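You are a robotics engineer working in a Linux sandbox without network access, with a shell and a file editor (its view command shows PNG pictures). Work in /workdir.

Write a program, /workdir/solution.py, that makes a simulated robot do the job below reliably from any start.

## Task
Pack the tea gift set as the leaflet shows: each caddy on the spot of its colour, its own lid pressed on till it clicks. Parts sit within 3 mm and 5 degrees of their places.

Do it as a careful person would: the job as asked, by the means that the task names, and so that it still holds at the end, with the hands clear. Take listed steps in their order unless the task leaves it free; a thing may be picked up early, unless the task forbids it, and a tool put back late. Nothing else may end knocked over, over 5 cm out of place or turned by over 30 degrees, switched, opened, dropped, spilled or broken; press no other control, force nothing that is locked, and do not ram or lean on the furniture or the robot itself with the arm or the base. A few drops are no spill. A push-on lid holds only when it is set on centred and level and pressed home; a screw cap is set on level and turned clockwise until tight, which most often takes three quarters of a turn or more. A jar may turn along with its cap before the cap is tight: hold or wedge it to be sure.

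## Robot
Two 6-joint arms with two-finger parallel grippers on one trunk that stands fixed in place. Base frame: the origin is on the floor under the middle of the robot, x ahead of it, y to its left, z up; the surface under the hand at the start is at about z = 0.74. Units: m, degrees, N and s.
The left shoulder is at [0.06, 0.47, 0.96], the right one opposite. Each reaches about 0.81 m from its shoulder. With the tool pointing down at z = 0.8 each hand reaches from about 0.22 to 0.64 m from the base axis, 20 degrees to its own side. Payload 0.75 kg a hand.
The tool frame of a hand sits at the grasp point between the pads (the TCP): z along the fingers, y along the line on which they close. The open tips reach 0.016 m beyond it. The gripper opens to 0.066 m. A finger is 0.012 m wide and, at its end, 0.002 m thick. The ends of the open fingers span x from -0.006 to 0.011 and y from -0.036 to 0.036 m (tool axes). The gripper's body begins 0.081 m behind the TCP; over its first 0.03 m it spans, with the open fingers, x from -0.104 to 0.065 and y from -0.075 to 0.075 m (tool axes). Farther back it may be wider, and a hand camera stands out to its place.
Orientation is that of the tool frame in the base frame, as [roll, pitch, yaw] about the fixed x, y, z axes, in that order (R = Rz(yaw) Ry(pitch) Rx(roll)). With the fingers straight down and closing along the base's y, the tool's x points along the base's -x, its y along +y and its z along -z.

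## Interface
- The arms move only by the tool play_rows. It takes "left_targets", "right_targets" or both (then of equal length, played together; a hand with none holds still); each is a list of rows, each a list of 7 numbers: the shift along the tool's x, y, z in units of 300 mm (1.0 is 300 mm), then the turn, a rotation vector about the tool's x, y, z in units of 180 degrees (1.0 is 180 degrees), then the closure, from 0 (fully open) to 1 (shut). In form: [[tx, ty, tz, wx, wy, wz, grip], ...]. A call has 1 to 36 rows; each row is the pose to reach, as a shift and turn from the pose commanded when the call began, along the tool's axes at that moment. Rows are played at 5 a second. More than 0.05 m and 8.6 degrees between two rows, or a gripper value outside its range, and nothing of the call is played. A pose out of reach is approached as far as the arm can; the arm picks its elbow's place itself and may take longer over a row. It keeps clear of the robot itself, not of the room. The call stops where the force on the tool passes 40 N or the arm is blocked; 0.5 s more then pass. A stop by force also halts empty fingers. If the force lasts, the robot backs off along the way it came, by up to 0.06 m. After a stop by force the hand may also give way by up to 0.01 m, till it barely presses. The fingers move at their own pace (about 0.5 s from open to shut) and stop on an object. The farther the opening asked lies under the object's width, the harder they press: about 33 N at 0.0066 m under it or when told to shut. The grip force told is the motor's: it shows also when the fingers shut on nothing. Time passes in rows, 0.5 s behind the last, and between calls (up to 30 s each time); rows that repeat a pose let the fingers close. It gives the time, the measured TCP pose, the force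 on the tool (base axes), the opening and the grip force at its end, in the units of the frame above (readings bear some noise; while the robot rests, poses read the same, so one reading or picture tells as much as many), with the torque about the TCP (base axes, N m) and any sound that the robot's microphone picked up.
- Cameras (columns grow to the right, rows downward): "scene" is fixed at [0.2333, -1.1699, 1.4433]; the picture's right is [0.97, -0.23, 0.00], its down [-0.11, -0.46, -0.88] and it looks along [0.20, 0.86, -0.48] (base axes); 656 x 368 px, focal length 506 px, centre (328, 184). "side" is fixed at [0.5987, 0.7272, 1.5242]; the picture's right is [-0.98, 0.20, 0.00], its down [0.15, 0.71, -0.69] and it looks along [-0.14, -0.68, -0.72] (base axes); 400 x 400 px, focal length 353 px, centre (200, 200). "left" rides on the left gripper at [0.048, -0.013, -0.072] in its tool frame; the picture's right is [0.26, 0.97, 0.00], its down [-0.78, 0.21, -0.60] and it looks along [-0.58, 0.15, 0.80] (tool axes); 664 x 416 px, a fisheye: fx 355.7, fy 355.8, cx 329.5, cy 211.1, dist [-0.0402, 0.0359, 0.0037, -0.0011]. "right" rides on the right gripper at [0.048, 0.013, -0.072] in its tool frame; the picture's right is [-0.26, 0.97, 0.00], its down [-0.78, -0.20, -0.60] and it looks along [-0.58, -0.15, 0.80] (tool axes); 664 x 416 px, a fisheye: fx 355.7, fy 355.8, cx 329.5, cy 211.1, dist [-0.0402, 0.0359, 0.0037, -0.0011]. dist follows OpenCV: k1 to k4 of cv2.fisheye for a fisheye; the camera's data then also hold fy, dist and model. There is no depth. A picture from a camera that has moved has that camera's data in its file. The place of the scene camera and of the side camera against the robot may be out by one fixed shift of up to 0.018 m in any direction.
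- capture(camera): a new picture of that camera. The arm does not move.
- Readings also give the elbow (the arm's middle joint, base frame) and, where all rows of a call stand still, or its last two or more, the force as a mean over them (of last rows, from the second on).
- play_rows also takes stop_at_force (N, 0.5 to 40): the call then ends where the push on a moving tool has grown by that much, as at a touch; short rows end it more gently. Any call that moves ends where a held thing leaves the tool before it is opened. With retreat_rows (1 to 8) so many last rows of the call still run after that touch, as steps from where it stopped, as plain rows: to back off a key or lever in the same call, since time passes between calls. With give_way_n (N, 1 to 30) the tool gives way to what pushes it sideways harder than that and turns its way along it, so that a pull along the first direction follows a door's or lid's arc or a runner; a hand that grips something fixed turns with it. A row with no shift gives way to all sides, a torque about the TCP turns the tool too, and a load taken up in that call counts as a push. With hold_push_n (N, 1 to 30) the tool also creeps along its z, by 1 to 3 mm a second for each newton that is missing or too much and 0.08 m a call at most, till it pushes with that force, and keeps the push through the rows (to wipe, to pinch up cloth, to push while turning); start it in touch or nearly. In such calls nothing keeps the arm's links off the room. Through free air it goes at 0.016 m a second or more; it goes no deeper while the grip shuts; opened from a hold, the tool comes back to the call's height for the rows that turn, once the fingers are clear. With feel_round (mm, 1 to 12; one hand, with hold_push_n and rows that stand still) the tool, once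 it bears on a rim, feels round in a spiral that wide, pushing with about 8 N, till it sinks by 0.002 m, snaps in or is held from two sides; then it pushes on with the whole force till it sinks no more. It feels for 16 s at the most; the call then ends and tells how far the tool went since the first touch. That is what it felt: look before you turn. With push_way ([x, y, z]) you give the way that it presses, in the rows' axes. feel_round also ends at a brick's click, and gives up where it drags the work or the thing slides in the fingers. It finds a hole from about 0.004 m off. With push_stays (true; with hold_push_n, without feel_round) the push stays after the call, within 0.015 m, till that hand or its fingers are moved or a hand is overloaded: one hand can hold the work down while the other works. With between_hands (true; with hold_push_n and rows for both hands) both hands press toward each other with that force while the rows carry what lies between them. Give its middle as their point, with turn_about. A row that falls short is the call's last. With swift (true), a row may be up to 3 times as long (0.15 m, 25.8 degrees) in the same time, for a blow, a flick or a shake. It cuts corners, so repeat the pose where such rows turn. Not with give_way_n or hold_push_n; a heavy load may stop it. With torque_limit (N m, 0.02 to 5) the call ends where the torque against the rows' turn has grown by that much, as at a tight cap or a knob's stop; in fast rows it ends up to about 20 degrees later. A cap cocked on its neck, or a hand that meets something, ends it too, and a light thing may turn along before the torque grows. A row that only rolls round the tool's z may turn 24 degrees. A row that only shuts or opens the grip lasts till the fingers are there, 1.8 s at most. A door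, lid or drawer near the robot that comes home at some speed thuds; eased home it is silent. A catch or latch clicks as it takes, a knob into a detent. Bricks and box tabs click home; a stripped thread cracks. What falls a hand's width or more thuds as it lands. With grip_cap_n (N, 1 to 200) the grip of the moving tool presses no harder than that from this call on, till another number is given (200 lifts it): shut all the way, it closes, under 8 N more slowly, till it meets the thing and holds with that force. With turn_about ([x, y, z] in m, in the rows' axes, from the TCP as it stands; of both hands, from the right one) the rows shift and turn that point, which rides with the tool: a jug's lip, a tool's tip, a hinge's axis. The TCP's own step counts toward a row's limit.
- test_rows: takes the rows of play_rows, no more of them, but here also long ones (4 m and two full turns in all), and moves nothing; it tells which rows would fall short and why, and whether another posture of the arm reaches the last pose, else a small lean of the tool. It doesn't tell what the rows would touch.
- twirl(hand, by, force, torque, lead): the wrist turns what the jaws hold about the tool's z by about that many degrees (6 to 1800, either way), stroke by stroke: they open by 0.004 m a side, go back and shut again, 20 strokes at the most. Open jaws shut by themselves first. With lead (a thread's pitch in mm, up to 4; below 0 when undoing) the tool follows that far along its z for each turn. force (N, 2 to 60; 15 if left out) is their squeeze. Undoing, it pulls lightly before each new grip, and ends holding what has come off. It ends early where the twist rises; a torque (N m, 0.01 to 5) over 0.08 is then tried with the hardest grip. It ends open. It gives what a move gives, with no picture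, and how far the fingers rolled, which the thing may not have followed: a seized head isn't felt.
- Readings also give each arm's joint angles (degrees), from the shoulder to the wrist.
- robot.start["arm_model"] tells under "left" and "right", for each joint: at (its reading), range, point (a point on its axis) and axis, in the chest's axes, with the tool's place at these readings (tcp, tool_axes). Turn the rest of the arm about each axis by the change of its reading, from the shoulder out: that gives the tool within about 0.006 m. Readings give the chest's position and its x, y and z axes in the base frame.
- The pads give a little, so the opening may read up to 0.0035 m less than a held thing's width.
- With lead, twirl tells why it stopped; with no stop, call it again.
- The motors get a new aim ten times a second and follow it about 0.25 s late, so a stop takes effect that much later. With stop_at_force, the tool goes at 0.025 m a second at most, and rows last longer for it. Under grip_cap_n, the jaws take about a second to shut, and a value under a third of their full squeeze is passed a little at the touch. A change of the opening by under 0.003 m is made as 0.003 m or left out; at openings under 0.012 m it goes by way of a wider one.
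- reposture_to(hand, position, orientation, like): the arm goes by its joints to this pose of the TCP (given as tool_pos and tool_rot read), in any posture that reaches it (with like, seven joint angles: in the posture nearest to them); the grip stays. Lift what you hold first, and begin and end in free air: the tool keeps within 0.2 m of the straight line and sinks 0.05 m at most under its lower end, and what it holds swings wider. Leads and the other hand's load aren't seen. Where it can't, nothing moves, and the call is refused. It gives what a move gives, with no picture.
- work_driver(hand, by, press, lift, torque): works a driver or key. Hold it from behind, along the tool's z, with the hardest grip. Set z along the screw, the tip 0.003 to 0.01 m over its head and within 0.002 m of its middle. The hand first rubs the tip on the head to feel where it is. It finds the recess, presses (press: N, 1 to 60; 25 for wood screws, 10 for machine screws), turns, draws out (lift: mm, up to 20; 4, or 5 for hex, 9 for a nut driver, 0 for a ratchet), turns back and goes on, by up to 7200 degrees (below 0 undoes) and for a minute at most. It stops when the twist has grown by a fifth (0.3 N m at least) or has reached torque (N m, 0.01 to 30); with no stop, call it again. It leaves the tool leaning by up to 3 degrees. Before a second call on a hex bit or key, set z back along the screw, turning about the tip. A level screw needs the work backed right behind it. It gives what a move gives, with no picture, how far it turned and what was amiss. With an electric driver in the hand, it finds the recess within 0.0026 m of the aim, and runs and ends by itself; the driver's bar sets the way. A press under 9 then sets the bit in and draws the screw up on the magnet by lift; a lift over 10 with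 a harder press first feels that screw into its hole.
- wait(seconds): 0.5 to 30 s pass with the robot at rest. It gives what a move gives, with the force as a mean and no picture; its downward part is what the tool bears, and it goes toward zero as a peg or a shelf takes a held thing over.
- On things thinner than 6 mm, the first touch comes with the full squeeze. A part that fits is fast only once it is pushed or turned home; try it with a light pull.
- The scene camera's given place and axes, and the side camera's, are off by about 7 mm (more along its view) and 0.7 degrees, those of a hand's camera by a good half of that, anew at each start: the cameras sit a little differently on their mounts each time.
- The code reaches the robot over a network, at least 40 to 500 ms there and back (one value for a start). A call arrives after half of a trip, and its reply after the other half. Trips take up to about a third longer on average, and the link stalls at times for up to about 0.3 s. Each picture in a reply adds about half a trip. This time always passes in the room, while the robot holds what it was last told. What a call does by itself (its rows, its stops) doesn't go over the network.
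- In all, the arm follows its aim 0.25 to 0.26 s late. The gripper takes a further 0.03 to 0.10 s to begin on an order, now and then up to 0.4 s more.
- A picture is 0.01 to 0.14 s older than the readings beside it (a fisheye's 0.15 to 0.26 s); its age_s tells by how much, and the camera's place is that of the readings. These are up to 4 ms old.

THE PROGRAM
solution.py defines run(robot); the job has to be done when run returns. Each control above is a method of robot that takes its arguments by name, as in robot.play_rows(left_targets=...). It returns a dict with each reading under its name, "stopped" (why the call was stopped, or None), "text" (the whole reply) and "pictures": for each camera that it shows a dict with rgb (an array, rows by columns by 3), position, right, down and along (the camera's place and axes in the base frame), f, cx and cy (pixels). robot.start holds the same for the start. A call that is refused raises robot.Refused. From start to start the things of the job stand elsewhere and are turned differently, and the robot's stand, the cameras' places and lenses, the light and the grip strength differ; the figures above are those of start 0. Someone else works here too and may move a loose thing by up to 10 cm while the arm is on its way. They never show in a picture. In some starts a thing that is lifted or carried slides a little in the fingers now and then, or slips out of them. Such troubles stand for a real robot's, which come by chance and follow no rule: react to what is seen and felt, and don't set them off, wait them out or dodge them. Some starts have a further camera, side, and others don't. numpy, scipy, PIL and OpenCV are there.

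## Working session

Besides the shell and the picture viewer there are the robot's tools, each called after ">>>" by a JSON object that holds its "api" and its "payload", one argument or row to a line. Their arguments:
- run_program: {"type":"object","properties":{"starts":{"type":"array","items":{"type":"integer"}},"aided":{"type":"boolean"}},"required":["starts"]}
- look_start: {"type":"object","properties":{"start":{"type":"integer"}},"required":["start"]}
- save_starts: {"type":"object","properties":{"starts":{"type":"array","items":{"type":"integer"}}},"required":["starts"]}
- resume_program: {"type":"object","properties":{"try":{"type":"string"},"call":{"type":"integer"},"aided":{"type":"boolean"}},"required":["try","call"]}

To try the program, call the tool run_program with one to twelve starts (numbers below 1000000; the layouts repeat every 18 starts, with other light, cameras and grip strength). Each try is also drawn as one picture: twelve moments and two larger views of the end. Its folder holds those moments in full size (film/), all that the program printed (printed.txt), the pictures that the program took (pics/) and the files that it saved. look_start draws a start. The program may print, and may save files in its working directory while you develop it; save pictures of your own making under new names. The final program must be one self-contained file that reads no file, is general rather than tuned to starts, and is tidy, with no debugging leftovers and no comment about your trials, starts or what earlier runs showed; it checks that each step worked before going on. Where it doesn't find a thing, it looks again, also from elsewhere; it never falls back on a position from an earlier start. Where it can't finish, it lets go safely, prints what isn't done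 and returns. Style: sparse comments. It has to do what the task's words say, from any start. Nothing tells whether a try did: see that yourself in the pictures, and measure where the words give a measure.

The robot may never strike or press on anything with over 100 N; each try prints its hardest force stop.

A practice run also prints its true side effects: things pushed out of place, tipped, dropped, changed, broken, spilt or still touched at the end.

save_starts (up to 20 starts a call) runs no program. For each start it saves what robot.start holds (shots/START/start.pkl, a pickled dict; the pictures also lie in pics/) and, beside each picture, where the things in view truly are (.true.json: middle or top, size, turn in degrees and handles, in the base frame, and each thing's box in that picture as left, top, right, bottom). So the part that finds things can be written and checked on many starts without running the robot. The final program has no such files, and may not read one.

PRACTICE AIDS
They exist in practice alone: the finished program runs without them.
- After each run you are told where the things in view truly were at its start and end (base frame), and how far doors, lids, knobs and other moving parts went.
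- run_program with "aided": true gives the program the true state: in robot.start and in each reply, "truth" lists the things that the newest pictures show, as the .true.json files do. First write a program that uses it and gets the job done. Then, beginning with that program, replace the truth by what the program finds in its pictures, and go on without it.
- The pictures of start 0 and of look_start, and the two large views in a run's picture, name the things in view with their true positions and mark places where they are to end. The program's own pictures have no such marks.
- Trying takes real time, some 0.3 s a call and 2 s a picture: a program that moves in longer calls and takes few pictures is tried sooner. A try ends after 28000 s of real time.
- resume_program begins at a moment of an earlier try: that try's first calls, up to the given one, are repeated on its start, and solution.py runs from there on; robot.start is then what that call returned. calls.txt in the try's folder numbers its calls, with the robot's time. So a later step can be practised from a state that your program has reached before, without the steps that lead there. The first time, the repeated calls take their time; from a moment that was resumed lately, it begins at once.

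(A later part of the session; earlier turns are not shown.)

```bash
cd /workdir && cat src/c_vision.py src/d_models.py
```

```text
# ---------------------------------------------------------------- pictures and model fitting

def tones(rgb):
    """Log brightness and two log colour ratios."""
    v = np.log(np.maximum(rgb, 0) + 10.0)
    return np.stack([v.mean(-1), v[..., 0] - v[..., 1], v[..., 2] - (v[..., 0] + v[..., 1]) / 2], -1)


DARK = 36
MATERIAL = {name: k for k, name in enumerate([*PALETTE, *MIXTURES])}
SHADES = np.array([np.resize([MATERIAL[n] for n in MIXTURES.get(name, [name])], 4) for name in MATERIAL])
USUAL = np.array([p[:3] for p in PALETTE.values()], float)
TONE = tones(USUAL)
TONE_WIDTH = np.array([p[3:] for p in PALETTE.values()], float)


def misfit(tone, material, shaded=False):
    off = (tone[..., None, :] - TONE[SHADES[material]]) / TONE_WIDTH[SHADES[material]]
    if shaded:
        off[..., 0] = np.maximum(off[..., 0], -1.5)
    return np.square(off).sum(-1).min(-1)


class Frame:
    """A pose within a parent frame, perhaps with a solid shape."""

    def __init__(self, T, parent=None, shape=None):
        self.T, self.parent, self.shape = T, parent, shape

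    @property
    def world(self):
        return self.T if self.parent is None else self.parent.world @ self.T

    def within(self, other):
        return self is other or (self.parent is not None and self.parent.within(other))


class View:
    """One fisheye picture, the frame of the camera that took it, and the fingers in front of it."""

    def __init__(self, picture, frame, fingers, gain):
        self.frame, self.fingers = frame, fingers
        self.focal = np.array([picture["f"], picture.get("fy", picture["f"])])
        self.centre = np.array([picture["cx"], picture["cy"]]) - 0.5
        self.dist = np.asarray(picture.get("dist", np.zeros(4)), float)
        self.raw = np.asarray(picture["rgb"])
        self.size = np.array(self.raw.shape[1::-1])
        self.balance(gain)

    def balance(self, gain):
        self.gain = np.array(gain, float)
        light = cv2.GaussianBlur(np.square(self.raw, dtype=np.float32), (0, 0), 0.6)
        self.rgb = np.sqrt(light) * self.gain.astype(np.float32)

    def moved(self, hand):
        """The same camera and fingers with the hand at another pose."""
        view, hand = copy.copy(self), Frame(hand)
        view.frame = Frame(self.frame.T, hand)
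        view.fingers = [Frame(finger.T, hand, finger.shape) for finger in self.fingers]
        return view

    def grid(self, step):
        return np.stack(np.meshgrid(*(np.arange(step / 2 - 0.5, n, step) for n in self.size)), -1)

    def weigh(self):
        """Rates each pixel for each material against the bare ground."""
        tone = tones(cv2.resize(self.rgb, self.size // 2, interpolation=cv2.INTER_AREA)).astype(np.float32)
        off = [np.square((tone - np.float32(usual)) / np.float32(width)).sum(-1) for usual, width in zip(TONE, TONE_WIDTH)]
        likeness = np.exp(np.array(off) / -12)[SHADES].max(1)
        ground = np.maximum(likeness[[MATERIAL["mat"], MATERIAL["table"]]].max(0), 0.2)
        self.evidence = np.array([cv2.dilate(layer, np.ones((2, 2))) for layer in likeness - ground])
        self.clear = np.ones(ground.shape, bool)
        self.mask([])

    def mask(self, known):
        """Leaves what the fingers and known bodies cover out of searches."""
        grid = self.grid(6)
        covered = np.isfinite(self.cast(self.rays(grid.reshape(-1, 2)), known)[0]).reshape(grid.shape[:2])
        self.clear &= cv2.resize(covered.astype(np.float32), self.size // 2) < 0.3

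    def shows(self, body):
        centre = apply(body.world, body.shape.middle)
        off = math.asin(min(1.0, body.shape.radius / norm(centre - self.eye))) / DEG
        return off > 60 or angle(centre - self.eye, self.frame.world[:3, 2]) < 62 + off

    def _bent(self, theta):
        return theta * np.polyval([*self.dist[::-1], 1], theta * theta)

    def project(self, points):
        T = self.frame.world
        local = (points - T[:3, 3]) @ T[:3, :3]
        off = np.maximum(np.hypot(local[..., 0], local[..., 1]), 1e-9)
        theta = np.minimum(np.arctan2(off, local[..., 2]), 1.4)
        return local[..., :2] * (self._bent(theta) / off)[..., None] * self.focal + self.centre

    def rays(self, pixels):
        flat = (pixels - self.centre) / self.focal
        bent = np.maximum(np.hypot(flat[..., 0], flat[..., 1]), 1e-9)
        table = np.linspace(0, 1.4, 400)
        theta = np.interp(bent, self._bent(table), table)
        local = np.concatenate([flat * (np.sin(theta) / bent)[..., None], np.cos(theta)[..., None]], -1)
        return local @ self.frame.world[:3, :3].T

    @property
    def eye(self):
        return self.frame.world[:3, 3]

    def inside(self, pixels, margin=2):
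        return np.all((pixels >= margin) & (pixels <= self.size - 1 - margin), -1)

    def sample(self, pixels, image=None):
        image = self.rgb if image is None else image
        flat = pixels.reshape(-1, 2).astype(np.float32)
        padded = np.vstack([flat, np.zeros((512 - len(flat) % 512, 2), np.float32)]).reshape(-1, 512, 2)
        values = cv2.remap(image, padded, None, cv2.INTER_LINEAR, borderMode=cv2.BORDER_REPLICATE)
        return values.reshape(-1, *image.shape[2:])[:len(flat)].reshape(pixels.shape[:-1] + image.shape[2:])

    def cast(self, rays, scene):
        """Depth, material and index of the body that each ray meets first."""
        depth = np.full(len(rays), np.inf)
        material, owner = np.zeros(len(rays), int), np.full(len(rays), -1)
        for k, body in enumerate([*scene, *self.fingers]):
            T = body.world
            d, m = body.shape.cast((self.eye - T[:3, 3]) @ T[:3, :3], rays @ T[:3, :3])
            nearer = d < depth
            depth[nearer], material[nearer], owner[nearer] = d[nearer], m[nearer], k
        return depth, material, owner


class Edges:
    """The colour edges of one body that a view should show, and where they were found."""

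    def __init__(self, view, body, scene, reach):
        self.view, self.body, self.reach = view, body, reach
        T = body.world
        points, tangents = body.shape.outline(apply(inv(T), view.eye))
        world = apply(T, points)
        pixels = view.project(world)
        keep = np.flatnonzero(view.inside(pixels, 5))
        distance = np.linalg.norm(world[keep] - view.eye, axis=1)
        keep = keep[view.cast(unit(world[keep] - view.eye), scene)[0] > distance - 1.5 * MM]
        along = view.project(world[keep] + MM * tangents[keep] @ T[:3, :3].T) - pixels[keep]
        normals = unit(along)[:, ::-1] * [1, -1]
        probes = pixels[keep, None] + np.array([-2.6, -0.7, 0.7, 2.6])[:, None] * normals[:, None]
        sides, owners = (a.reshape(-1, 4) for a in view.cast(view.rays(probes.reshape(-1, 2)), scene)[1:])
        own = owners == [*scene, *view.fingers].index(body)
        clean = (sides[:, 0] == sides[:, 1]) & (sides[:, 2] == sides[:, 3]) & (sides[:, 1] != sides[:, 2])
        clean &= ((sides != MATERIAL["hidden"]) & (own | (sides != MATERIAL["finger"]))).all(1)
        clean &= own.any(1) & (np.linalg.norm(along, axis=1) > 0.15)
        cells = np.column_stack([np.round(pixels[keep] / 4), sides[:, 1:3].min(1), sides[:, 1:3].max(1)])[clean]
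        chosen = np.flatnonzero(clean)[np.unique(cells, axis=0, return_index=True)[1]]
        self.points, self.pixels = points[keep][chosen], pixels[keep][chosen]
        self.normals, self.sides, self.own = normals[chosen], sides[chosen, 1:3], own[chosen, 1:3]
        self._search(int(reach))

    def _search(self, reach):
        steps = np.arange(-reach - 3, reach + 4, dtype=float)
        line = self.pixels[:, None] + steps[:, None] * self.normals[:, None]
        across = self.normals[:, None, ::-1] * [1.3, -1.3]
        rgb = sum(self.view.sample(line + k * across) for k in (-1, 0, 1)) / 3
        tone = tones(rgb)
        before, after = (tone[:, :-6] + tone[:, 1:-5]) / 2, (tone[:, 6:] + tone[:, 5:-1]) / 2
        first, second = self.sides[:, :1], self.sides[:, 1:]
        fits, crossed = (misfit(before, first), misfit(after, second)), (misfit(before, second), misfit(after, first))
        # What lies behind a body may be in deep shade, so long as it differs from the body.
        cost = sum(np.where(self.own[:, k, None] | (crossed[k] < fits[1 - k] + 6), fits[k],
                            misfit(side, self.sides[:, k, None], True)) for k, side in enumerate((before, after)))
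        swapped = sum(crossed)
        slope = np.linalg.norm(np.square(rgb[:, 2:]) - np.square(rgb[:, :-2]), axis=2)
        low, mid, high = slope[:, 1:-3], slope[:, 2:-2], slope[:, 3:-1]
        contrast = np.linalg.norm((after - before) * [1, 1.5, 1.5], axis=2)
        good = (mid >= low) & (mid > high) & (mid > 350) & (contrast > 0.1) & (cost < 22) & (cost < swapped + 1)
        good &= self.view.inside(line[:, 3:-3], 3)
        score = cost - 8 * np.minimum(contrast, 0.6) + 4 * np.square(steps[3:-3] / reach)
        best = np.where(good, score, np.inf).argmin(1) if len(good) else np.zeros(0, int)
        each = np.arange(len(best))
        low, mid, high = low[each, best], mid[each, best], high[each, best]
        self.offsets = steps[3:-3][best] + 0.5 * (high - low) / np.maximum(2 * mid - low - high, 1e-6)
        self.found = good[each, best]
        self.expected = int(np.sum(self.found | (rgb[:, reach:reach + 7].mean(2).max(1) > DARK)))

    def residuals(self):
        """Pixel residuals, their gradients by the world points, and those points."""
        world = apply(self.body.world, self.points[self.found])
        moved = self.view.project(world + np.vstack([np.zeros(3), 1e-5 * np.eye(3)])[:, None])
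        along = ((moved - self.pixels[self.found]) * self.normals[self.found]).sum(2)
        return along[0] - self.offsets[self.found], (along[1:] - along[0]).T / 1e-5, world

    def matched(self, within=1.5):
        return int((np.abs(self.residuals()[0]) < within).sum())


def fit(views, scene, reaches, free, cov):
    """Moves the free frames, within their joint covariance, till the bodies' edges match the views.

    reaches tells for each body how many pixels off its edges may be at first.
    Returns the edges and the frames' new covariance.
    """
    start, prior = [frame.T for frame in free], np.linalg.inv(cov)
    passes = 2 + max(0, math.ceil(math.log(max(reaches.values(), default=3) / 5, 1.8)))
    edges, info = [], prior
    for level in range(passes):
        edges = [Edges(view, body, scene, max(3, reach / 1.8 ** level))
                 for view in views for body, reach in reaches.items()]
        for share in np.geomspace(1 / 2, 1 / 6, 4):
            info = prior.copy()
            pull = prior @ np.concatenate([gap(T, frame.T) for T, frame in zip(start, free)])
            for edge in (e for e in edges if e.found.any()):
                residual, gradient, world = edge.residuals()
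                J = np.zeros((len(residual), len(pull)))
                for k, frame in enumerate(free):
                    sign = edge.body.within(frame) - edge.view.frame.within(frame)
                    if sign:
                        R = np.eye(3) if frame.parent is None else frame.parent.world[:3, :3]
                        lever = np.cross(world - frame.world[:3, 3], gradient)
                        J[:, 6 * k:6 * k + 6] = sign * np.hstack([gradient @ R, lever @ R])
                width = max(0.6, share * edge.reach)
                weight = 1 / np.square(1 + np.square(residual / (2 * width))) / (0.5 + len(residual) / 60)
                info += (J.T * weight) @ J
                pull -= J.T @ (weight * residual)
            for frame, step in zip(free, np.linalg.solve(info, pull).reshape(-1, 6)):
                frame.T = nudged(frame.T, step)
    return edges, np.linalg.inv(info)


def agreement(views, shape, poses, skip=1):
    """How well the views' colours bear out the shape at each pose, from -1 to 1."""
    R, total, count = poses[:, :3, :3], np.zeros(len(poses)), np.zeros(len(poses))
    middles = R @ shape.middle + poses[:, :3, 3]
    for view in views:
        distance = np.linalg.norm(view.eye - middles, axis=1)
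        seen = np.flatnonzero(view.inside(view.project(middles), -20) & (distance < 0.55))
        nearest = (np.einsum("nij,ni->nj", R[seen], view.eye - middles[seen]) @ DIRECTIONS.T).argmax(1)
        for k in np.unique(nearest):
            group, (points, material) = seen[nearest == k], shape.look(k)
            pixels = view.project(points[::skip] @ R[group].transpose(0, 2, 1) + poses[group, None, :3, 3])
            x, y = np.moveaxis(np.clip(pixels / 2 + 0.25, 0, view.size // 2 - 1).astype(int), -1, 0)
            weight = (view.inside(pixels) & view.clear[y, x]) * skip * np.minimum(0.33 / distance[group, None], 1) ** 2
            total[group] += (view.evidence[material[::skip], y, x] * weight).sum(1)
            count[group] += weight.sum(1)
    return total / (count + 16)

# ---------------------------------------------------------------- the parts of the set

PITCH = 66
FLOOR = 8
ROW = 33


class Kind:
    """What a thing is: its family and colour, its shape in its own frame and its weight in newtons."""

    def __init__(self, family, shape, weight=0.0, colour=""):
        self.family, self.shape, self.weight, self.colour = family, shape, weight, colour
        self.name = f"{colour} {family}".strip()
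        self.round = family in ("caddy", "lid", "cup")
        self.height = shape.high[2]


def finger_shape(sign):
    shape = Shape().prism([(-1.2, 0, 16.75), (8.8, 0, 16.75), (8.8, sign * 1.65, 16.75), (-1.2, sign * 1.65, 16.75)],
                          [(-15.8, sign * 4, -25), (17.3, sign * 4, -25), (17.3, sign * 19.5, -25),
                           (-15.8, sign * 19.5, -25)], "finger")
    near = [(-16.8, 3.5, -24), (17.8, 3.5, -24), (17.8, 20, -24), (-16.8, 20, -24)]
    far = [(-24, 3.5, -75), (31, 3.5, -75), (31, 25, -75), (-24, 25, -75)]
    shape.prism(np.multiply(near, [1, sign, 1]), np.multiply(far, [1, sign, 1]), "hidden", edges=False)
    knuckle = [(20, -39), (26, -44), (30.5, -51), (31.5, -57), (28, -64), (20, -64)]
    return shape.prism([(x, sign * 3.5, z) for x, z in knuckle], [(x, sign * 25, z) for x, z in knuckle],
                       "hidden", edges=False).done(2)


def palm_shape():
    shape = Shape().box((-30, 30), (-75, 75), (-115, -78), "hidden").box((-32, 32), (-32, 32), (-230, -115), "hidden")
    camera = [(56, -66), (68, -82), (52, -94), (40, -78)]
    shape.prism([(x, -26, z) for x, z in camera], [(x, 26, z) for x, z in camera], "hidden")
    return shape.box((-104, -45), (-26, 26), (-160, -105), "hidden").done(12)


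def tray_shape(colours):
    shape = Shape().box((-75.8, 75.8), (-141.9, 141.9), (0, 7.9), "red")
    shape.box((-66.2, 66.2), (-132.2, 132.2), (7.9, FLOOR), "cream")
    profile = [(66.2, 132.2, 7.9), (70.2, 136.3, 7.9), (70.2, 136.3, 36.6), (67.6, 133.7, 39.6), (66.2, 132.2, 39.6)]
    for s in (-1, 1):
        shape.prism([(s * x, -y, z) for x, y, z in profile], [(s * x, y, z) for x, y, z in profile], "gold")
        shape.prism([(-x, s * y, z) for x, y, z in profile], [(x, s * y, z) for x, y, z in profile], "gold")
        shape.box((-5.5, 5.5), (s * 127.7, s * 132.2), (FLOOR, 39.6), "hidden", edges=False)
        for y in (-PITCH, 0, PITCH):
            shape.box((s * 61.7, s * 66.2), (y - 5.5, y + 5.5), (FLOOR, 39.6), "hidden", edges=False)
    for k, colour in enumerate(colours):
        shape.cone((FLOOR, FLOOR + 0.05), (22.5, 22.5), colour, at=(ROW, (1.5 - k) * PITCH), rims=(1,))
    return shape.done(6)


def divider_shape(length, notches, from_top):
    def plate(outline):
        shape.prism([(x, -1.5, z) for x, z in outline], [(x, 1.5, z) for x, z in outline], "red")

    shape, cuts = Shape(), [-length / 2, *(n + d for n in notches for d in (-2, 2)), length / 2]
    for a, b in zip(cuts[::2], cuts[1::2]):
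        sides = []
        for x, inward in ((a, 1), (b, -1)):
            if x in (cuts[0], cuts[-1]):
                side = [(2.2, 0), (0, 3), (0, 31.7)]
            else:
                side = [(0, 0), (0, 26), (1.8, 31.7)] if from_top else [(1.8, 0), (0, 5.7), (0, 31.7)]
            sides += [(x + inward * back, z) for back, z in side[::inward]]
        plate(sides)
    for n in notches:
        low, high = (0, 15) if from_top else (16.5, 31.7)
        plate([(n - 2, low), (n + 2, low), (n + 2, high), (n - 2, high)])
    return shape.done(2)


def holder_shape(length):
    xs = (-length / 2, length / 2)
    return Shape().box(xs, (2.7, 10), (0, 12), "holder").box(xs, (-10, -2.7), (0, 12), "holder").done(5)


def caddy_shape(colour, closed):
    shape = Shape().cone((0, 7), (23.8, 23.8), colour, rims=(0,)).cone((7, 38), (23.8, 23.8), colour + " side", rims=())
    if closed:
        return shape.cone((38, 60.5), (23.8, 23.8), colour, rims=(1,)).cone((60.5, 61.4), (23.8, 23.2), colour).done(3)
    shape.cone((38, 47.5), (23.8, 23.8), colour, rims=(1,)).cone((47.5, 55), (22, 22), "tin", rims=(0,))
    shape.cone((55, 57.2), (22, 21), "tin", rims=(1,))
    return shape.well(57.2, 52, 20.3, "lining", "tea").done(3)


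def lid_shape(colour):
    return Shape().cone((0, 13), (23.8, 23.8), colour).cone((13, 13.9), (23.8, 23.2), colour, rims=(1,)).done(3)


def cup_shape():
    shape = Shape().cone((0, 3), (15.9, 16.5), "china").cone((3, 13.1), (16.5, 23.1), "china", rims=(1,))
    shape.cone((13.1, 37.4), (23.1, 24.4), "china", rims=(1,)).cone((37.4, 40.5), (24.4, 24.6), "stripe", rims=(1,))
    shape.cone((40.5, 46.8), (24.6, 25), "china", top="rim", rims=(1,))
    return shape.cone((46.8, 46.85), (22, 22), "bowl", rims=(1,)).done(3)


def cover_shape():
    shape = Shape().box((-140.1, 140.1), (-74.1, 74.1), (0, 69), "red")
    for s in (-1, 1):
        shape.box((-127.3, 127.3), (s * 12, s * 61.2), (69, 69.05), "any")
    turn = (np.arange(8) + 0.5) * np.pi / 4
    u, v = 6.2 * np.cos(turn), 6.2 * np.sin(turn)
    rings = [np.column_stack([x + u * math.cos(tilt * DEG), v, z + u * math.sin(tilt * DEG)])
             for x, z, tilt in ((44.3, 69, 0), (44.3, 85.5, 0), (40, 96, 45), (29.5, 100.3, 90))]
    rings += [ring * [-1, 1, 1] for ring in rings[::-1]]
    for near, far in zip(rings, rings[1:]):
        shape.prism(near, far, "gold")
    return shape.done(6)


FINGERS = {sign: finger_shape(sign) for sign in (-1, 1)}
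PALM = palm_shape()
FOREARM = Shape().cone((-50, 340), (50, 50), "hidden").done(12)
TABLE = Kind("table", Shape().box((-205, 500), (-580, 1200), (-39, -9), "table", edges=False).done(12))
LEAFLET = Kind("leaflet", Shape().prism([(205, -330, -9), (480, -330, -9), (480, -330, 450), (350, -330, 450)],
                                        [(205, 170, -9), (480, 170, -9), (480, 170, 450), (350, 170, 450)],
                                        "any", edges=False).done(12))
PLATFORM = Kind("platform", Shape().box((-200, 175), (-700, 700), (500, 840), "any", edges=False).done(12))
UNSEEN = Kind("unseen", Shape().box((250, 900), (-800, 800), (700, 860), "any", edges=False).done(12))
MAT = Kind("mat", Shape().box((-180, 180), (-450, 450), (-9, 0), "table", "mat").done(12))
TRAY = Kind("tray", tray_shape(["spot"] * 4))
LONG = Kind("long divider", divider_shape(263, (-PITCH, 0, PITCH), True), 0.2)
SHORT = Kind("short divider", divider_shape(130.6, (0,), False), 0.1)
HOLDERS = {LONG: Kind("holder", holder_shape(160)), SHORT: Kind("holder", holder_shape(80))}
CADDIES = {colour: Kind("caddy", caddy_shape(colour, False), 0.6, colour) for colour in COLOURS}
CLOSED = {colour: Kind("caddy", caddy_shape(colour, True), 0.7, colour) for colour in COLOURS}
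LIDS = {colour: Kind("lid", lid_shape(colour), 0.1, colour) for colour in COLOURS}
CUP = Kind("cup", cup_shape(), 0.5)
COVER = Kind("cover", cover_shape(), 1.5)
```

```bash
cd /workdir && cat src/e_arm.py src/f_world.py
```

```text
# ---------------------------------------------------------------- arms

LINKS = np.array([(0, 0, 0), (0.06, 0, 0.3), (0, 0, 0.3), (0, 0, 0), (0, 0, 0), (0, 0, 0.1997)])
AXES = (2, 1, 1, 2, 1, 2)
LIMITS = np.array([(-120, 120), (-60, 66), (20, 160), (-150, 150), (10, 120), (-166, 166)]) * DEG
SPAN = 0.598
STIFFNESS = np.array([45.0, 265.0, 300.0, 15.0, 100.0, 15.0])
OPEN = 0.066
PAD = np.array([4.3, 0, 12]) * MM


def chain(q):
    """Joint axes, points on them and the tool's pose, seen from the shoulder."""
    R, p, axes, points = np.eye(3), np.zeros(3), [], []
    for value, axis, link in zip(q, AXES, LINKS):
        axes.append(R[:, axis])
        points.append(p)
        R = R @ rot(value * np.eye(3)[axis])
        p = p + R @ link
    return np.array(axes), np.array(points), pose(p, R)


def jacobian(q, offset=(0, 0, 0)):
    axes, points, T = chain(q)
    return np.vstack([np.cross(axes, T[:3, 3] + offset - points).T, axes.T])


def solve(T):
    """Elbow-up joint angles for a tool pose seen from the shoulder, and the wrist's distance."""
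    wrist = T[:3, 3] - LINKS[5, 2] * T[:3, 2]
    upper, fore, crank = norm(LINKS[1]), LINKS[2, 2], math.atan2(LINKS[1, 0], LINKS[1, 2])
    span, yaw = norm(wrist), math.atan2(wrist[1], wrist[0])
    bend = math.acos(max(-1.0, min(1.0, (span ** 2 - upper ** 2 - fore ** 2) / (2 * upper * fore))))
    pitch = math.atan2(norm(wrist[:2]), wrist[2]) - math.atan2(fore * math.sin(bend), upper + fore * math.cos(bend))
    M = (rot([0, 0, yaw]) @ rot([0, pitch + bend, 0])).T @ T[:3, :3]
    return np.array([yaw, pitch - crank, bend + crank, math.atan2(M[1, 2], M[0, 2]),
                     math.acos(max(-1.0, min(1.0, M[2, 2]))), math.atan2(M[2, 1], -M[2, 0])]), span


def tool(azimuth, lean, roll=0.0):
    """Fingers pointing down, then leaned toward the azimuth; the camera is on the lower side."""
    return rot_z(azimuth) @ rot_y(-lean) @ np.diag([-1.0, 1.0, -1.0]) @ rot_z(roll)


def closure(opening):
    return float(np.clip((OPEN - opening) / OPEN, 0, 1))


def eased(count):
    u = np.arange(1, count + 1) / count
    return u - 0.6 * np.sin(2 * np.pi * u) / (2 * np.pi)


class Arm:
    """One arm: its calibration, its hand, and motion that makes up for joint friction and sag."""

    def __init__(self, robot, side):
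        self.robot, self.side = robot, side
        self.sign = sign = 1 if side == "left" else -1
        self.shoulder = np.array([0.06, 0.47 * sign, 0.96])
        right, along = unit([0.256 * sign, 0.9667, 0.0004]), unit([-0.5766, 0.1528 * sign, 0.8026])
        down = unit(np.cross(along, right))
        self.mount = pose([0.0482, -0.0128 * sign, -0.0716], np.column_stack([np.cross(down, along), down, along]))
        self.camera = self.mount.copy()
        self.offsets, self.base, self.flange = np.zeros(6), pose(self.shoulder), pose()
        self.lag = np.array([[0.15, 2.2, 0.95, 0.2, 0.35, 0.2], [-0.15, 0.3, 0.1, -0.2, -0.2, -0.2]]) * DEG
        self.held, self.grip, self.gain, self.sounds = None, 0.0, np.ones(3), ""
        self.low, self.span, self.bias = False, OPEN, np.zeros(3)
        self.read(robot.start)
        self.command, self.synced = chain(self.q - self.trail(self.q))[2], False

    def read(self, reply):
        R = Rotation.from_euler("xyz", reply[self.side + "_tool_rot"], degrees=True).as_matrix()
        self.width, self.force = reply[self.side + "_width"], np.array(reply[self.side + "_ft_force"])
        self.reply = reply
        self.place(pose(reply[self.side + "_tool_pos"] + self.bias, R))

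    def refine(self, reading):
        """Takes the finer reading that comes with a picture."""
        self.bias += 0.15 * np.clip(reading[:3, 3] - self.shoulder - chain(self.q)[2][:3, 3], -MM, MM)
        self.place(reading)

    def place(self, reading):
        self.q = solve(shifted(reading, -self.shoulder))[0]
        self.hand = Frame(self.true(self.q))
        if self.held:
            self.held.parent = self.hand

    def fingers(self):
        return [Frame(pose([0, sign * self.width / 2, 0]), self.hand, FINGERS[sign]) for sign in (-1, 1)]

    def body(self):
        elbow, wrist = apply(self.base, chain(self.q)[1][2:4])
        return [*self.fingers(), Frame(pose(), self.hand, PALM), Frame(pose(elbow, swing(UP, wrist - elbow)), None, FOREARM)]

    def holds(self):
        """Whether the fingers still stand on what they gripped."""
        return self.width > self.span - min(0.6 * self.span, 6 * MM) and self.reply[self.side + "_finger_force"] > 3

    def clicked(self):
        return "snap" in self.sounds or "click" in self.sounds

    def true(self, q):
        return self.base @ chain(q + self.offsets)[2] @ self.flange

    def joints(self, T, margin=0.0):
        """Readings at which the hand truly is at T, or None where it can't be."""
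        q, span = solve(inv(self.base) @ T @ inv(self.flange))
        q = q - self.offsets
        if span > SPAN - margin or np.any(q < LIMITS[:, 0]) or np.any(q > LIMITS[:, 1]):
            return None
        return q

    def sensitivity(self, q):
        """How the true hand pose changes with the joint offsets, the base and the flange."""
        T = self.true(q)
        return np.hstack([np.kron(np.eye(2), self.base[:3, :3]) @ jacobian(q + self.offsets),
                          carrying(T[:3, 3] - self.base[:3, 3]), np.kron(np.eye(2), T[:3, :3])])

    def correct(self, step):
        self.offsets = self.offsets + step[:6]
        self.base, self.flange = nudged(self.base, step[6:12]), nudged(self.flange, step[12:])

    def sync(self):
        """Makes the commanded pose known again."""
        T = chain(self.q - self.trail(self.q))[2]
        turn = Rotation.from_matrix(T[:3, :3]).as_euler("xyz", degrees=True)
        with contextlib.suppress(self.robot.Refused):
            self.read(self.robot.reposture_to(hand=self.side, position=(T[:3, 3] + self.shoulder).tolist(),
                                              orientation=turn.tolist()))
            self.command, self.synced = T, True

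    def play(self, aims):
        """Commands a sequence of joint angles; tells whether all of it was played."""
        poses, last = [], solve(self.command)[0]
        for aim in aims:
            step = gap(chain(aim)[2], chain(last)[2])
            count = math.ceil(max(norm(step[:3]) / 0.04, norm(step[3:]) / (7 * DEG), 0.5))
            poses += [chain(last + (aim - last) * (k + 1) / count)[2] for k in range(count)]
            last = aim
        for first in range(0, len(poses), 36):
            batch = poses[first:first + 36]
            steps = [inv(self.command) @ T for T in batch]
            rows = [[*map(float, S[:3, 3] / 0.3), *map(float, rotvec(S[:3, :3]) / np.pi), self.grip] for S in steps]
            try:
                self.read(self.robot.play_rows(**{self.side + "_targets": rows}))
            except self.robot.Refused:
                return False
            self.command = batch[-1]
            self.sounds += str(self.reply.get("heard", ""))
            if self.reply["stopped"]:
                self.command, self.synced = chain(self.q - self.trail(self.q))[2], False
                return False
        return True

    def yielding(self, q, force, point):
        """How far the joints give when the tool presses with a force at a point of its frame."""
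        return jacobian(q, chain(q)[2][:3, :3] @ point)[:3].T @ force / STIFFNESS

    def trail(self, q, way=np.zeros(6)):
        """How far the joints stay off their command after moving the given way."""
        lag = self.lag.mean(0) + way * (self.lag[1] - self.lag[0]) / 2
        lag[1] *= max(0.5, norm(chain(q)[1][3, :2]) / 0.52)
        if self.held:
            lag += self.yielding(q, -self.held.kind.weight * UP, self.held.T[:3, 3])
        return lag

    def follow(self, path, free=True, hold=2):
        """Leads the joints along a path, each commanded ahead by its friction; in free air that is relearnt."""
        at, way, aims = self.q.copy(), np.zeros(6), []
        for q in path:
            moves = np.abs(q - at) > 0.05 * DEG
            way, at = np.where(moves, np.sign(q - at), way), np.where(moves, q, at)
            aims.append(q - self.trail(q, way))
        done = self.play(aims + aims[-1:] * hold)
        if done and free:
            miss = np.clip(self.q - path[-1], -0.5 * DEG, 0.5 * DEG) * np.abs(way)
            self.lag += miss * (0.35 + 0.15 * np.outer([-1, 1], way))
        return done

    def line(self, T, step):
        """Joint angles along the straight way to T, or None where it leaves the reach."""
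        start = self.true(self.q)
        way = gap(T, start)
        count = math.ceil(max(norm(way[:3]) / step, norm(way[3:]) / (5 * DEG), 0.5))
        path = [self.joints(nudged(start, way * u), -0.004) for u in eased(count)]
        return None if any(q is None for q in path) else path

    def move(self, T, step=0.02, **options):
        path = self.line(T, step)
        return path is not None and self.follow(path, **options)

    def marks(self):
        """The points of the hand's frame that have to be exact: the fingertips, or the foot of what they hold."""
        if not self.held:
            return PAD[None]
        ends = [0] if self.held.kind.round else [-1, 1]
        return apply(self.held.T, np.outer(ends, [self.held.shape.high[0], 0, 0]))

    def miss(self, T):
        """How far the marks are from where they would be at T: across and up."""
        off = apply(self.hand.T, self.marks()) - apply(T, self.marks())
        return np.linalg.norm(off[:, :2], axis=1).max(), off[:, 2].mean()

    def trim(self, T, **options):
        """Takes out a small sideways miss with the wrist alone, which is finer than the heavy joints."""
        def errors(q):
            hand = self.true(q)
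            return np.append((apply(hand, self.marks()) - apply(T, self.marks()))[:, :2], 0.04 * gap(hand, T)[3:])

        steps = 1e-3 * np.eye(6)[3:]
        J = np.column_stack([errors(self.q + step) - errors(self.q) for step in steps])
        return self.follow([self.q - np.linalg.lstsq(J, errors(self.q), rcond=None)[0] @ steps], **options)

    def settle(self, T, across, up, **options):
        """Goes straight to T and corrects what is left over, till the marks are within so much across and up."""
        for _ in range(7):
            miss, turn = self.miss(T), norm(gap(self.hand.T, T)[3:]) / DEG
            close = abs(miss[1]) < up and turn < 1.5
            if close and miss[0] < across:
                break
            if not (self.trim(T, **options) if close and miss[0] < 3.5 * MM else self.move(T, 0.012, **options)):
                return False
        return True

    def press(self, T, force, point):
        """Goes straight to T and bears down there with a force, at a point of the tool's frame."""
        path = self.line(T, 0.005)
        if path is None:
            return False
        give, rows = self.yielding(path[-1], -force * UP, point), math.ceil(force / 3)
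        return self.follow(path + [path[-1] + give * (k + 1) / rows for k in range(rows)], free=False, hold=3)

    def rest(self):
        """Takes the load off the tool where it stands."""
        return self.follow([self.q], free=False)

    def jaws(self, opening):
        self.grip = closure(opening)
        return self.play([solve(self.command)[0]] * 3)

# ---------------------------------------------------------------- what is known about the room

ARM_PRIOR = np.diag(np.square([*np.multiply([0.7, 0.5, 0.5, 2.5, 2.5, 2.5], DEG), 9 * MM, 4 * MM, 3 * MM,
                               *[0.25 * DEG] * 3, *[1.0 * MM] * 3, *[0.5 * DEG] * 3]))
ARM_DRIFT = np.diag(np.square([*np.multiply([0.02, 0.02, 0.03, 0.06, 0.06, 0.06], DEG), *[0.12 * MM] * 3, *[0] * 9]))


class Thing(Frame):
    def __init__(self, kind, T, parent=None):
        super().__init__(T, parent, kind.shape)
        self.kind, self.origin, self.packed, self.lost = kind, T, False, False
        self.expected = self.matched = 0

    @property
    def centre(self):
        return apply(self.world, self.shape.middle)

    @property
    def share(self):
        """How much of its outline the last picture bore out."""
        return self.matched / (self.expected + 5)

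    def correct(self, step):
        self.T = nudged(self.T, step)


def camera_pose(picture):
    u, _, v = np.linalg.svd(np.column_stack([picture["right"], picture["down"], picture["along"]]))
    return pose(picture["position"], u @ v)


class World:
    """The things and the arms' calibrations, under one covariance that every picture narrows."""

    def __init__(self, robot):
        self.robot, self.things, self.slots, self.cov = robot, [], {}, np.zeros((0, 0))
        self.tray = self.mat = None
        self.surroundings = [Thing(PLATFORM, pose())]
        self.arms = [Arm(robot, "left"), Arm(robot, "right")]
        for arm in self.arms:
            self.reset(arm, ARM_PRIOR)

    def reset(self, owner, cov):
        if owner not in self.slots:
            self.slots[owner] = slice(len(self.cov), len(self.cov) + len(cov))
            self.cov = np.pad(self.cov, (0, len(cov)))
        slot = self.slots[owner]
        self.cov[slot], self.cov[:, slot] = 0, 0
        self.cov[slot, slot] = cov

    def loosen(self, owner, cov):
        self.cov[self.slots[owner], self.slots[owner]] += cov

    def jolt(self, across):
        """The tray may have been pushed by so many millimetres, and what is packed in it by a little more."""
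        G = np.zeros((len(self.cov), 6))
        for thing in self.things:
            if thing is self.tray or thing.packed:
                G[self.slots[thing]] = carrying(thing.T[:3, 3] - self.tray.T[:3, 3])
                self.loosen(thing, thing.kind.round * spread(0.4, 0.4, 0, 0, 0, 0))
        self.cov += G @ spread(across, across, 0, 0, 0, across / 3) @ G.T

    def add(self, kind, T, cov, beside=None):
        """A new thing; one placed beside another shares that one's doubt."""
        thing = Thing(kind, T)
        self.things.append(thing)
        self.reset(thing, 0 * cov)
        if beside:
            self.cov[self.slots[thing]] = self.cov[self.slots[beside]]
            self.cov[:, self.slots[thing]] = self.cov[:, self.slots[beside]]
        self.loosen(thing, cov)
        return thing

    def all(self, family):
        return [thing for thing in self.things if thing.kind.family == family]

    def standing(self, *but):
        """Everything that is known to be somewhere and isn't in a hand."""
        held = [arm.held for arm in self.arms]
        return [thing for thing in self.surroundings + self.things if not (thing.lost or thing in held or thing in but)]

    def scene(self, view):
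        bodies = [thing for thing in self.surroundings + self.things if not thing.lost] + self.other(view.arm).body()
        return [body for body in bodies if view.shows(body)]

    def other(self, arm):
        return self.arms[1 - self.arms.index(arm)]

    def view(self, arm, picture=None):
        """A picture from the hand, with the hand where its calibration puts it."""
        picture = picture or self.robot.capture(camera=arm.side)["pictures"][arm.side]
        arm.refine(camera_pose(picture) @ inv(arm.mount))
        view = View(picture, Frame(arm.camera, arm.hand), arm.fingers(), arm.gain)
        view.arm, view.q = arm, arm.q
        self.balance(view)
        return view

    def balance(self, view):
        """Scales the picture's colours till the large surfaces show their usual ones."""
        pixels = view.grid(14).reshape(-1, 2)
        seen = view.sample(pixels)
        if self.mat:
            material = view.cast(view.rays(pixels), self.scene(view))[1]
            plain = np.isin(material, [MATERIAL[name] for name in ("mat", "cream", "table")])
            plain &= misfit(tones(seen), material) < 25
        else:
            material, tone = np.full(len(seen), MATERIAL["mat"]), tones(seen)
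            plain = (np.abs(tone[:, 1:]).max(1) < 0.2) & (seen.mean(1) > 55) & (view.rays(pixels)[:, 2] < -0.6)
        if plain.sum() > 25:
            view.balance(view.gain * np.median(USUAL[material[plain]] / np.maximum(seen[plain], 1), 0))
            view.arm.gain = view.gain

    def fit_camera(self, view):
        """Places the camera on the hand by the outline of the fingers."""
        fits = []
        for shift in [(0, 0, 0), *itertools.product((-4 * MM, 4 * MM), repeat=3)]:
            view.frame.T = shifted(view.arm.mount, shift)
            edges, _ = fit([view], [], dict.fromkeys(view.fingers, 40), [view.frame], spread(4, 4, 4, 0.35, 0.35, 0.35))
            fits.append((sum(edge.matched(1) for edge in edges) - norm(shift), view.frame.T))
        view.frame.T = view.arm.camera = max(fits, key=lambda f: f[0])[1]

    def absorb(self, H, before, after, change):
        """Spreads what was learnt about the quantities H over everything that is tied to them."""
        gain = self.cov @ H.T @ np.linalg.inv(before)
        cov = self.cov - gain @ (before - after) @ gain.T
        self.cov = (cov + cov.T) / 2
        for owner, slot in self.slots.items():
            owner.correct(gain[slot] @ change)

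    def anchor(self, view, thing, seen):
        """Takes in that the view shows the thing roughly at a given place."""
        hand, H = view.frame.parent, np.zeros((3, len(self.cov)))
        H[:, self.slots[view.arm]] = -carrying(seen - hand.T[:3, 3])[:3] @ view.arm.sensitivity(view.q)
        H[:, self.slots[thing]] = np.eye(3, 6)
        self.absorb(H, H @ self.cov @ H.T + np.eye(3) * (10 * MM) ** 2, 0, seen - thing.T[:3, 3])
        hand.T = view.arm.true(view.q)

    def level(self, thing, z):
        """Takes in that the thing stands flat at a height."""
        H = np.zeros((3, len(self.cov)))
        H[:, self.slots[thing]] = np.eye(6)[2:5]
        change = np.array([z - thing.T[2, 3], *rotvec(swing(thing.T[:3, 2], UP))[:2]])
        self.absorb(H, H @ self.cov @ H.T + spread(0, 0, 0.2, 0.2, 0.2, 0)[2:5, 2:5], 0, change)

    def learn(self, view):
        """Fits the hand and everything known to the view; things that don't match it are left out."""
        arm, hand = view.arm, view.frame.parent
        hand.T = arm.true(view.q)
        scene = self.scene(view)
        self.loosen(arm, ARM_DRIFT)
        for thing in self.things:
            thing.expected = thing.matched = 0
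        # A divider is edge-on to the camera of the hand that holds it.
        things = [thing for thing in scene if thing in self.slots and not (thing is arm.held and thing.kind in HOLDERS)]
        while things:
            free = [hand, *things]
            start = [frame.T for frame in free]
            H = np.zeros((6 * len(free), len(self.cov)))
            H[:6, self.slots[arm]] = arm.sensitivity(view.q)
            for k, thing in enumerate(things, 1):
                H[6 * k:6 * k + 6, self.slots[thing]] = np.eye(6)
            before = H @ self.cov @ H.T
            before[:6, :6] += spread(0.15, 0.15, 0.15, 0.03, 0.03, 0.03) + 0.002 * np.diag(np.diag(before)[:6])
            reaches = {thing: self.doubt(view, thing, before, k) for k, thing in enumerate(things, 1)}
            view.edges, after = fit([view], scene, reaches, free, before)
            for edge in view.edges:
                edge.body.expected, edge.body.matched = edge.expected, edge.matched()
            change = np.concatenate([gap(frame.T, T) for frame, T in zip(free, start)])
            for frame, T in zip(free, start):
                frame.T = T
            good = [thing for thing in things if thing.matched >= 0.3 * thing.expected or not thing.matched]
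            if len(good) == len(things):
                self.absorb(H, before, after, change)
                break
            things = good
        hand.T = arm.true(view.q)
        return view

    @staticmethod
    def doubt(view, thing, cov, k):
        """How many pixels off the thing's edges may be."""
        centre, G = thing.centre, np.zeros((6, len(cov)))
        G[:, 6 * k:6 * k + 6] = np.eye(6)
        if thing is not view.arm.held:
            G[:, :6] = -carrying(centre - view.frame.parent.T[:3, 3])
        variance, size = np.diag(G @ cov @ G.T), min(thing.shape.radius, 0.15)
        error = math.sqrt(variance[:3].sum() + variance[3:].sum() * size ** 2 / 2)
        return float(np.clip(2 * error * view.focal[0] / max(norm(centre - view.eye) - size / 2, 0.09), 4, 40))

    def look(self, arm):
        return self.learn(self.view(arm))
```

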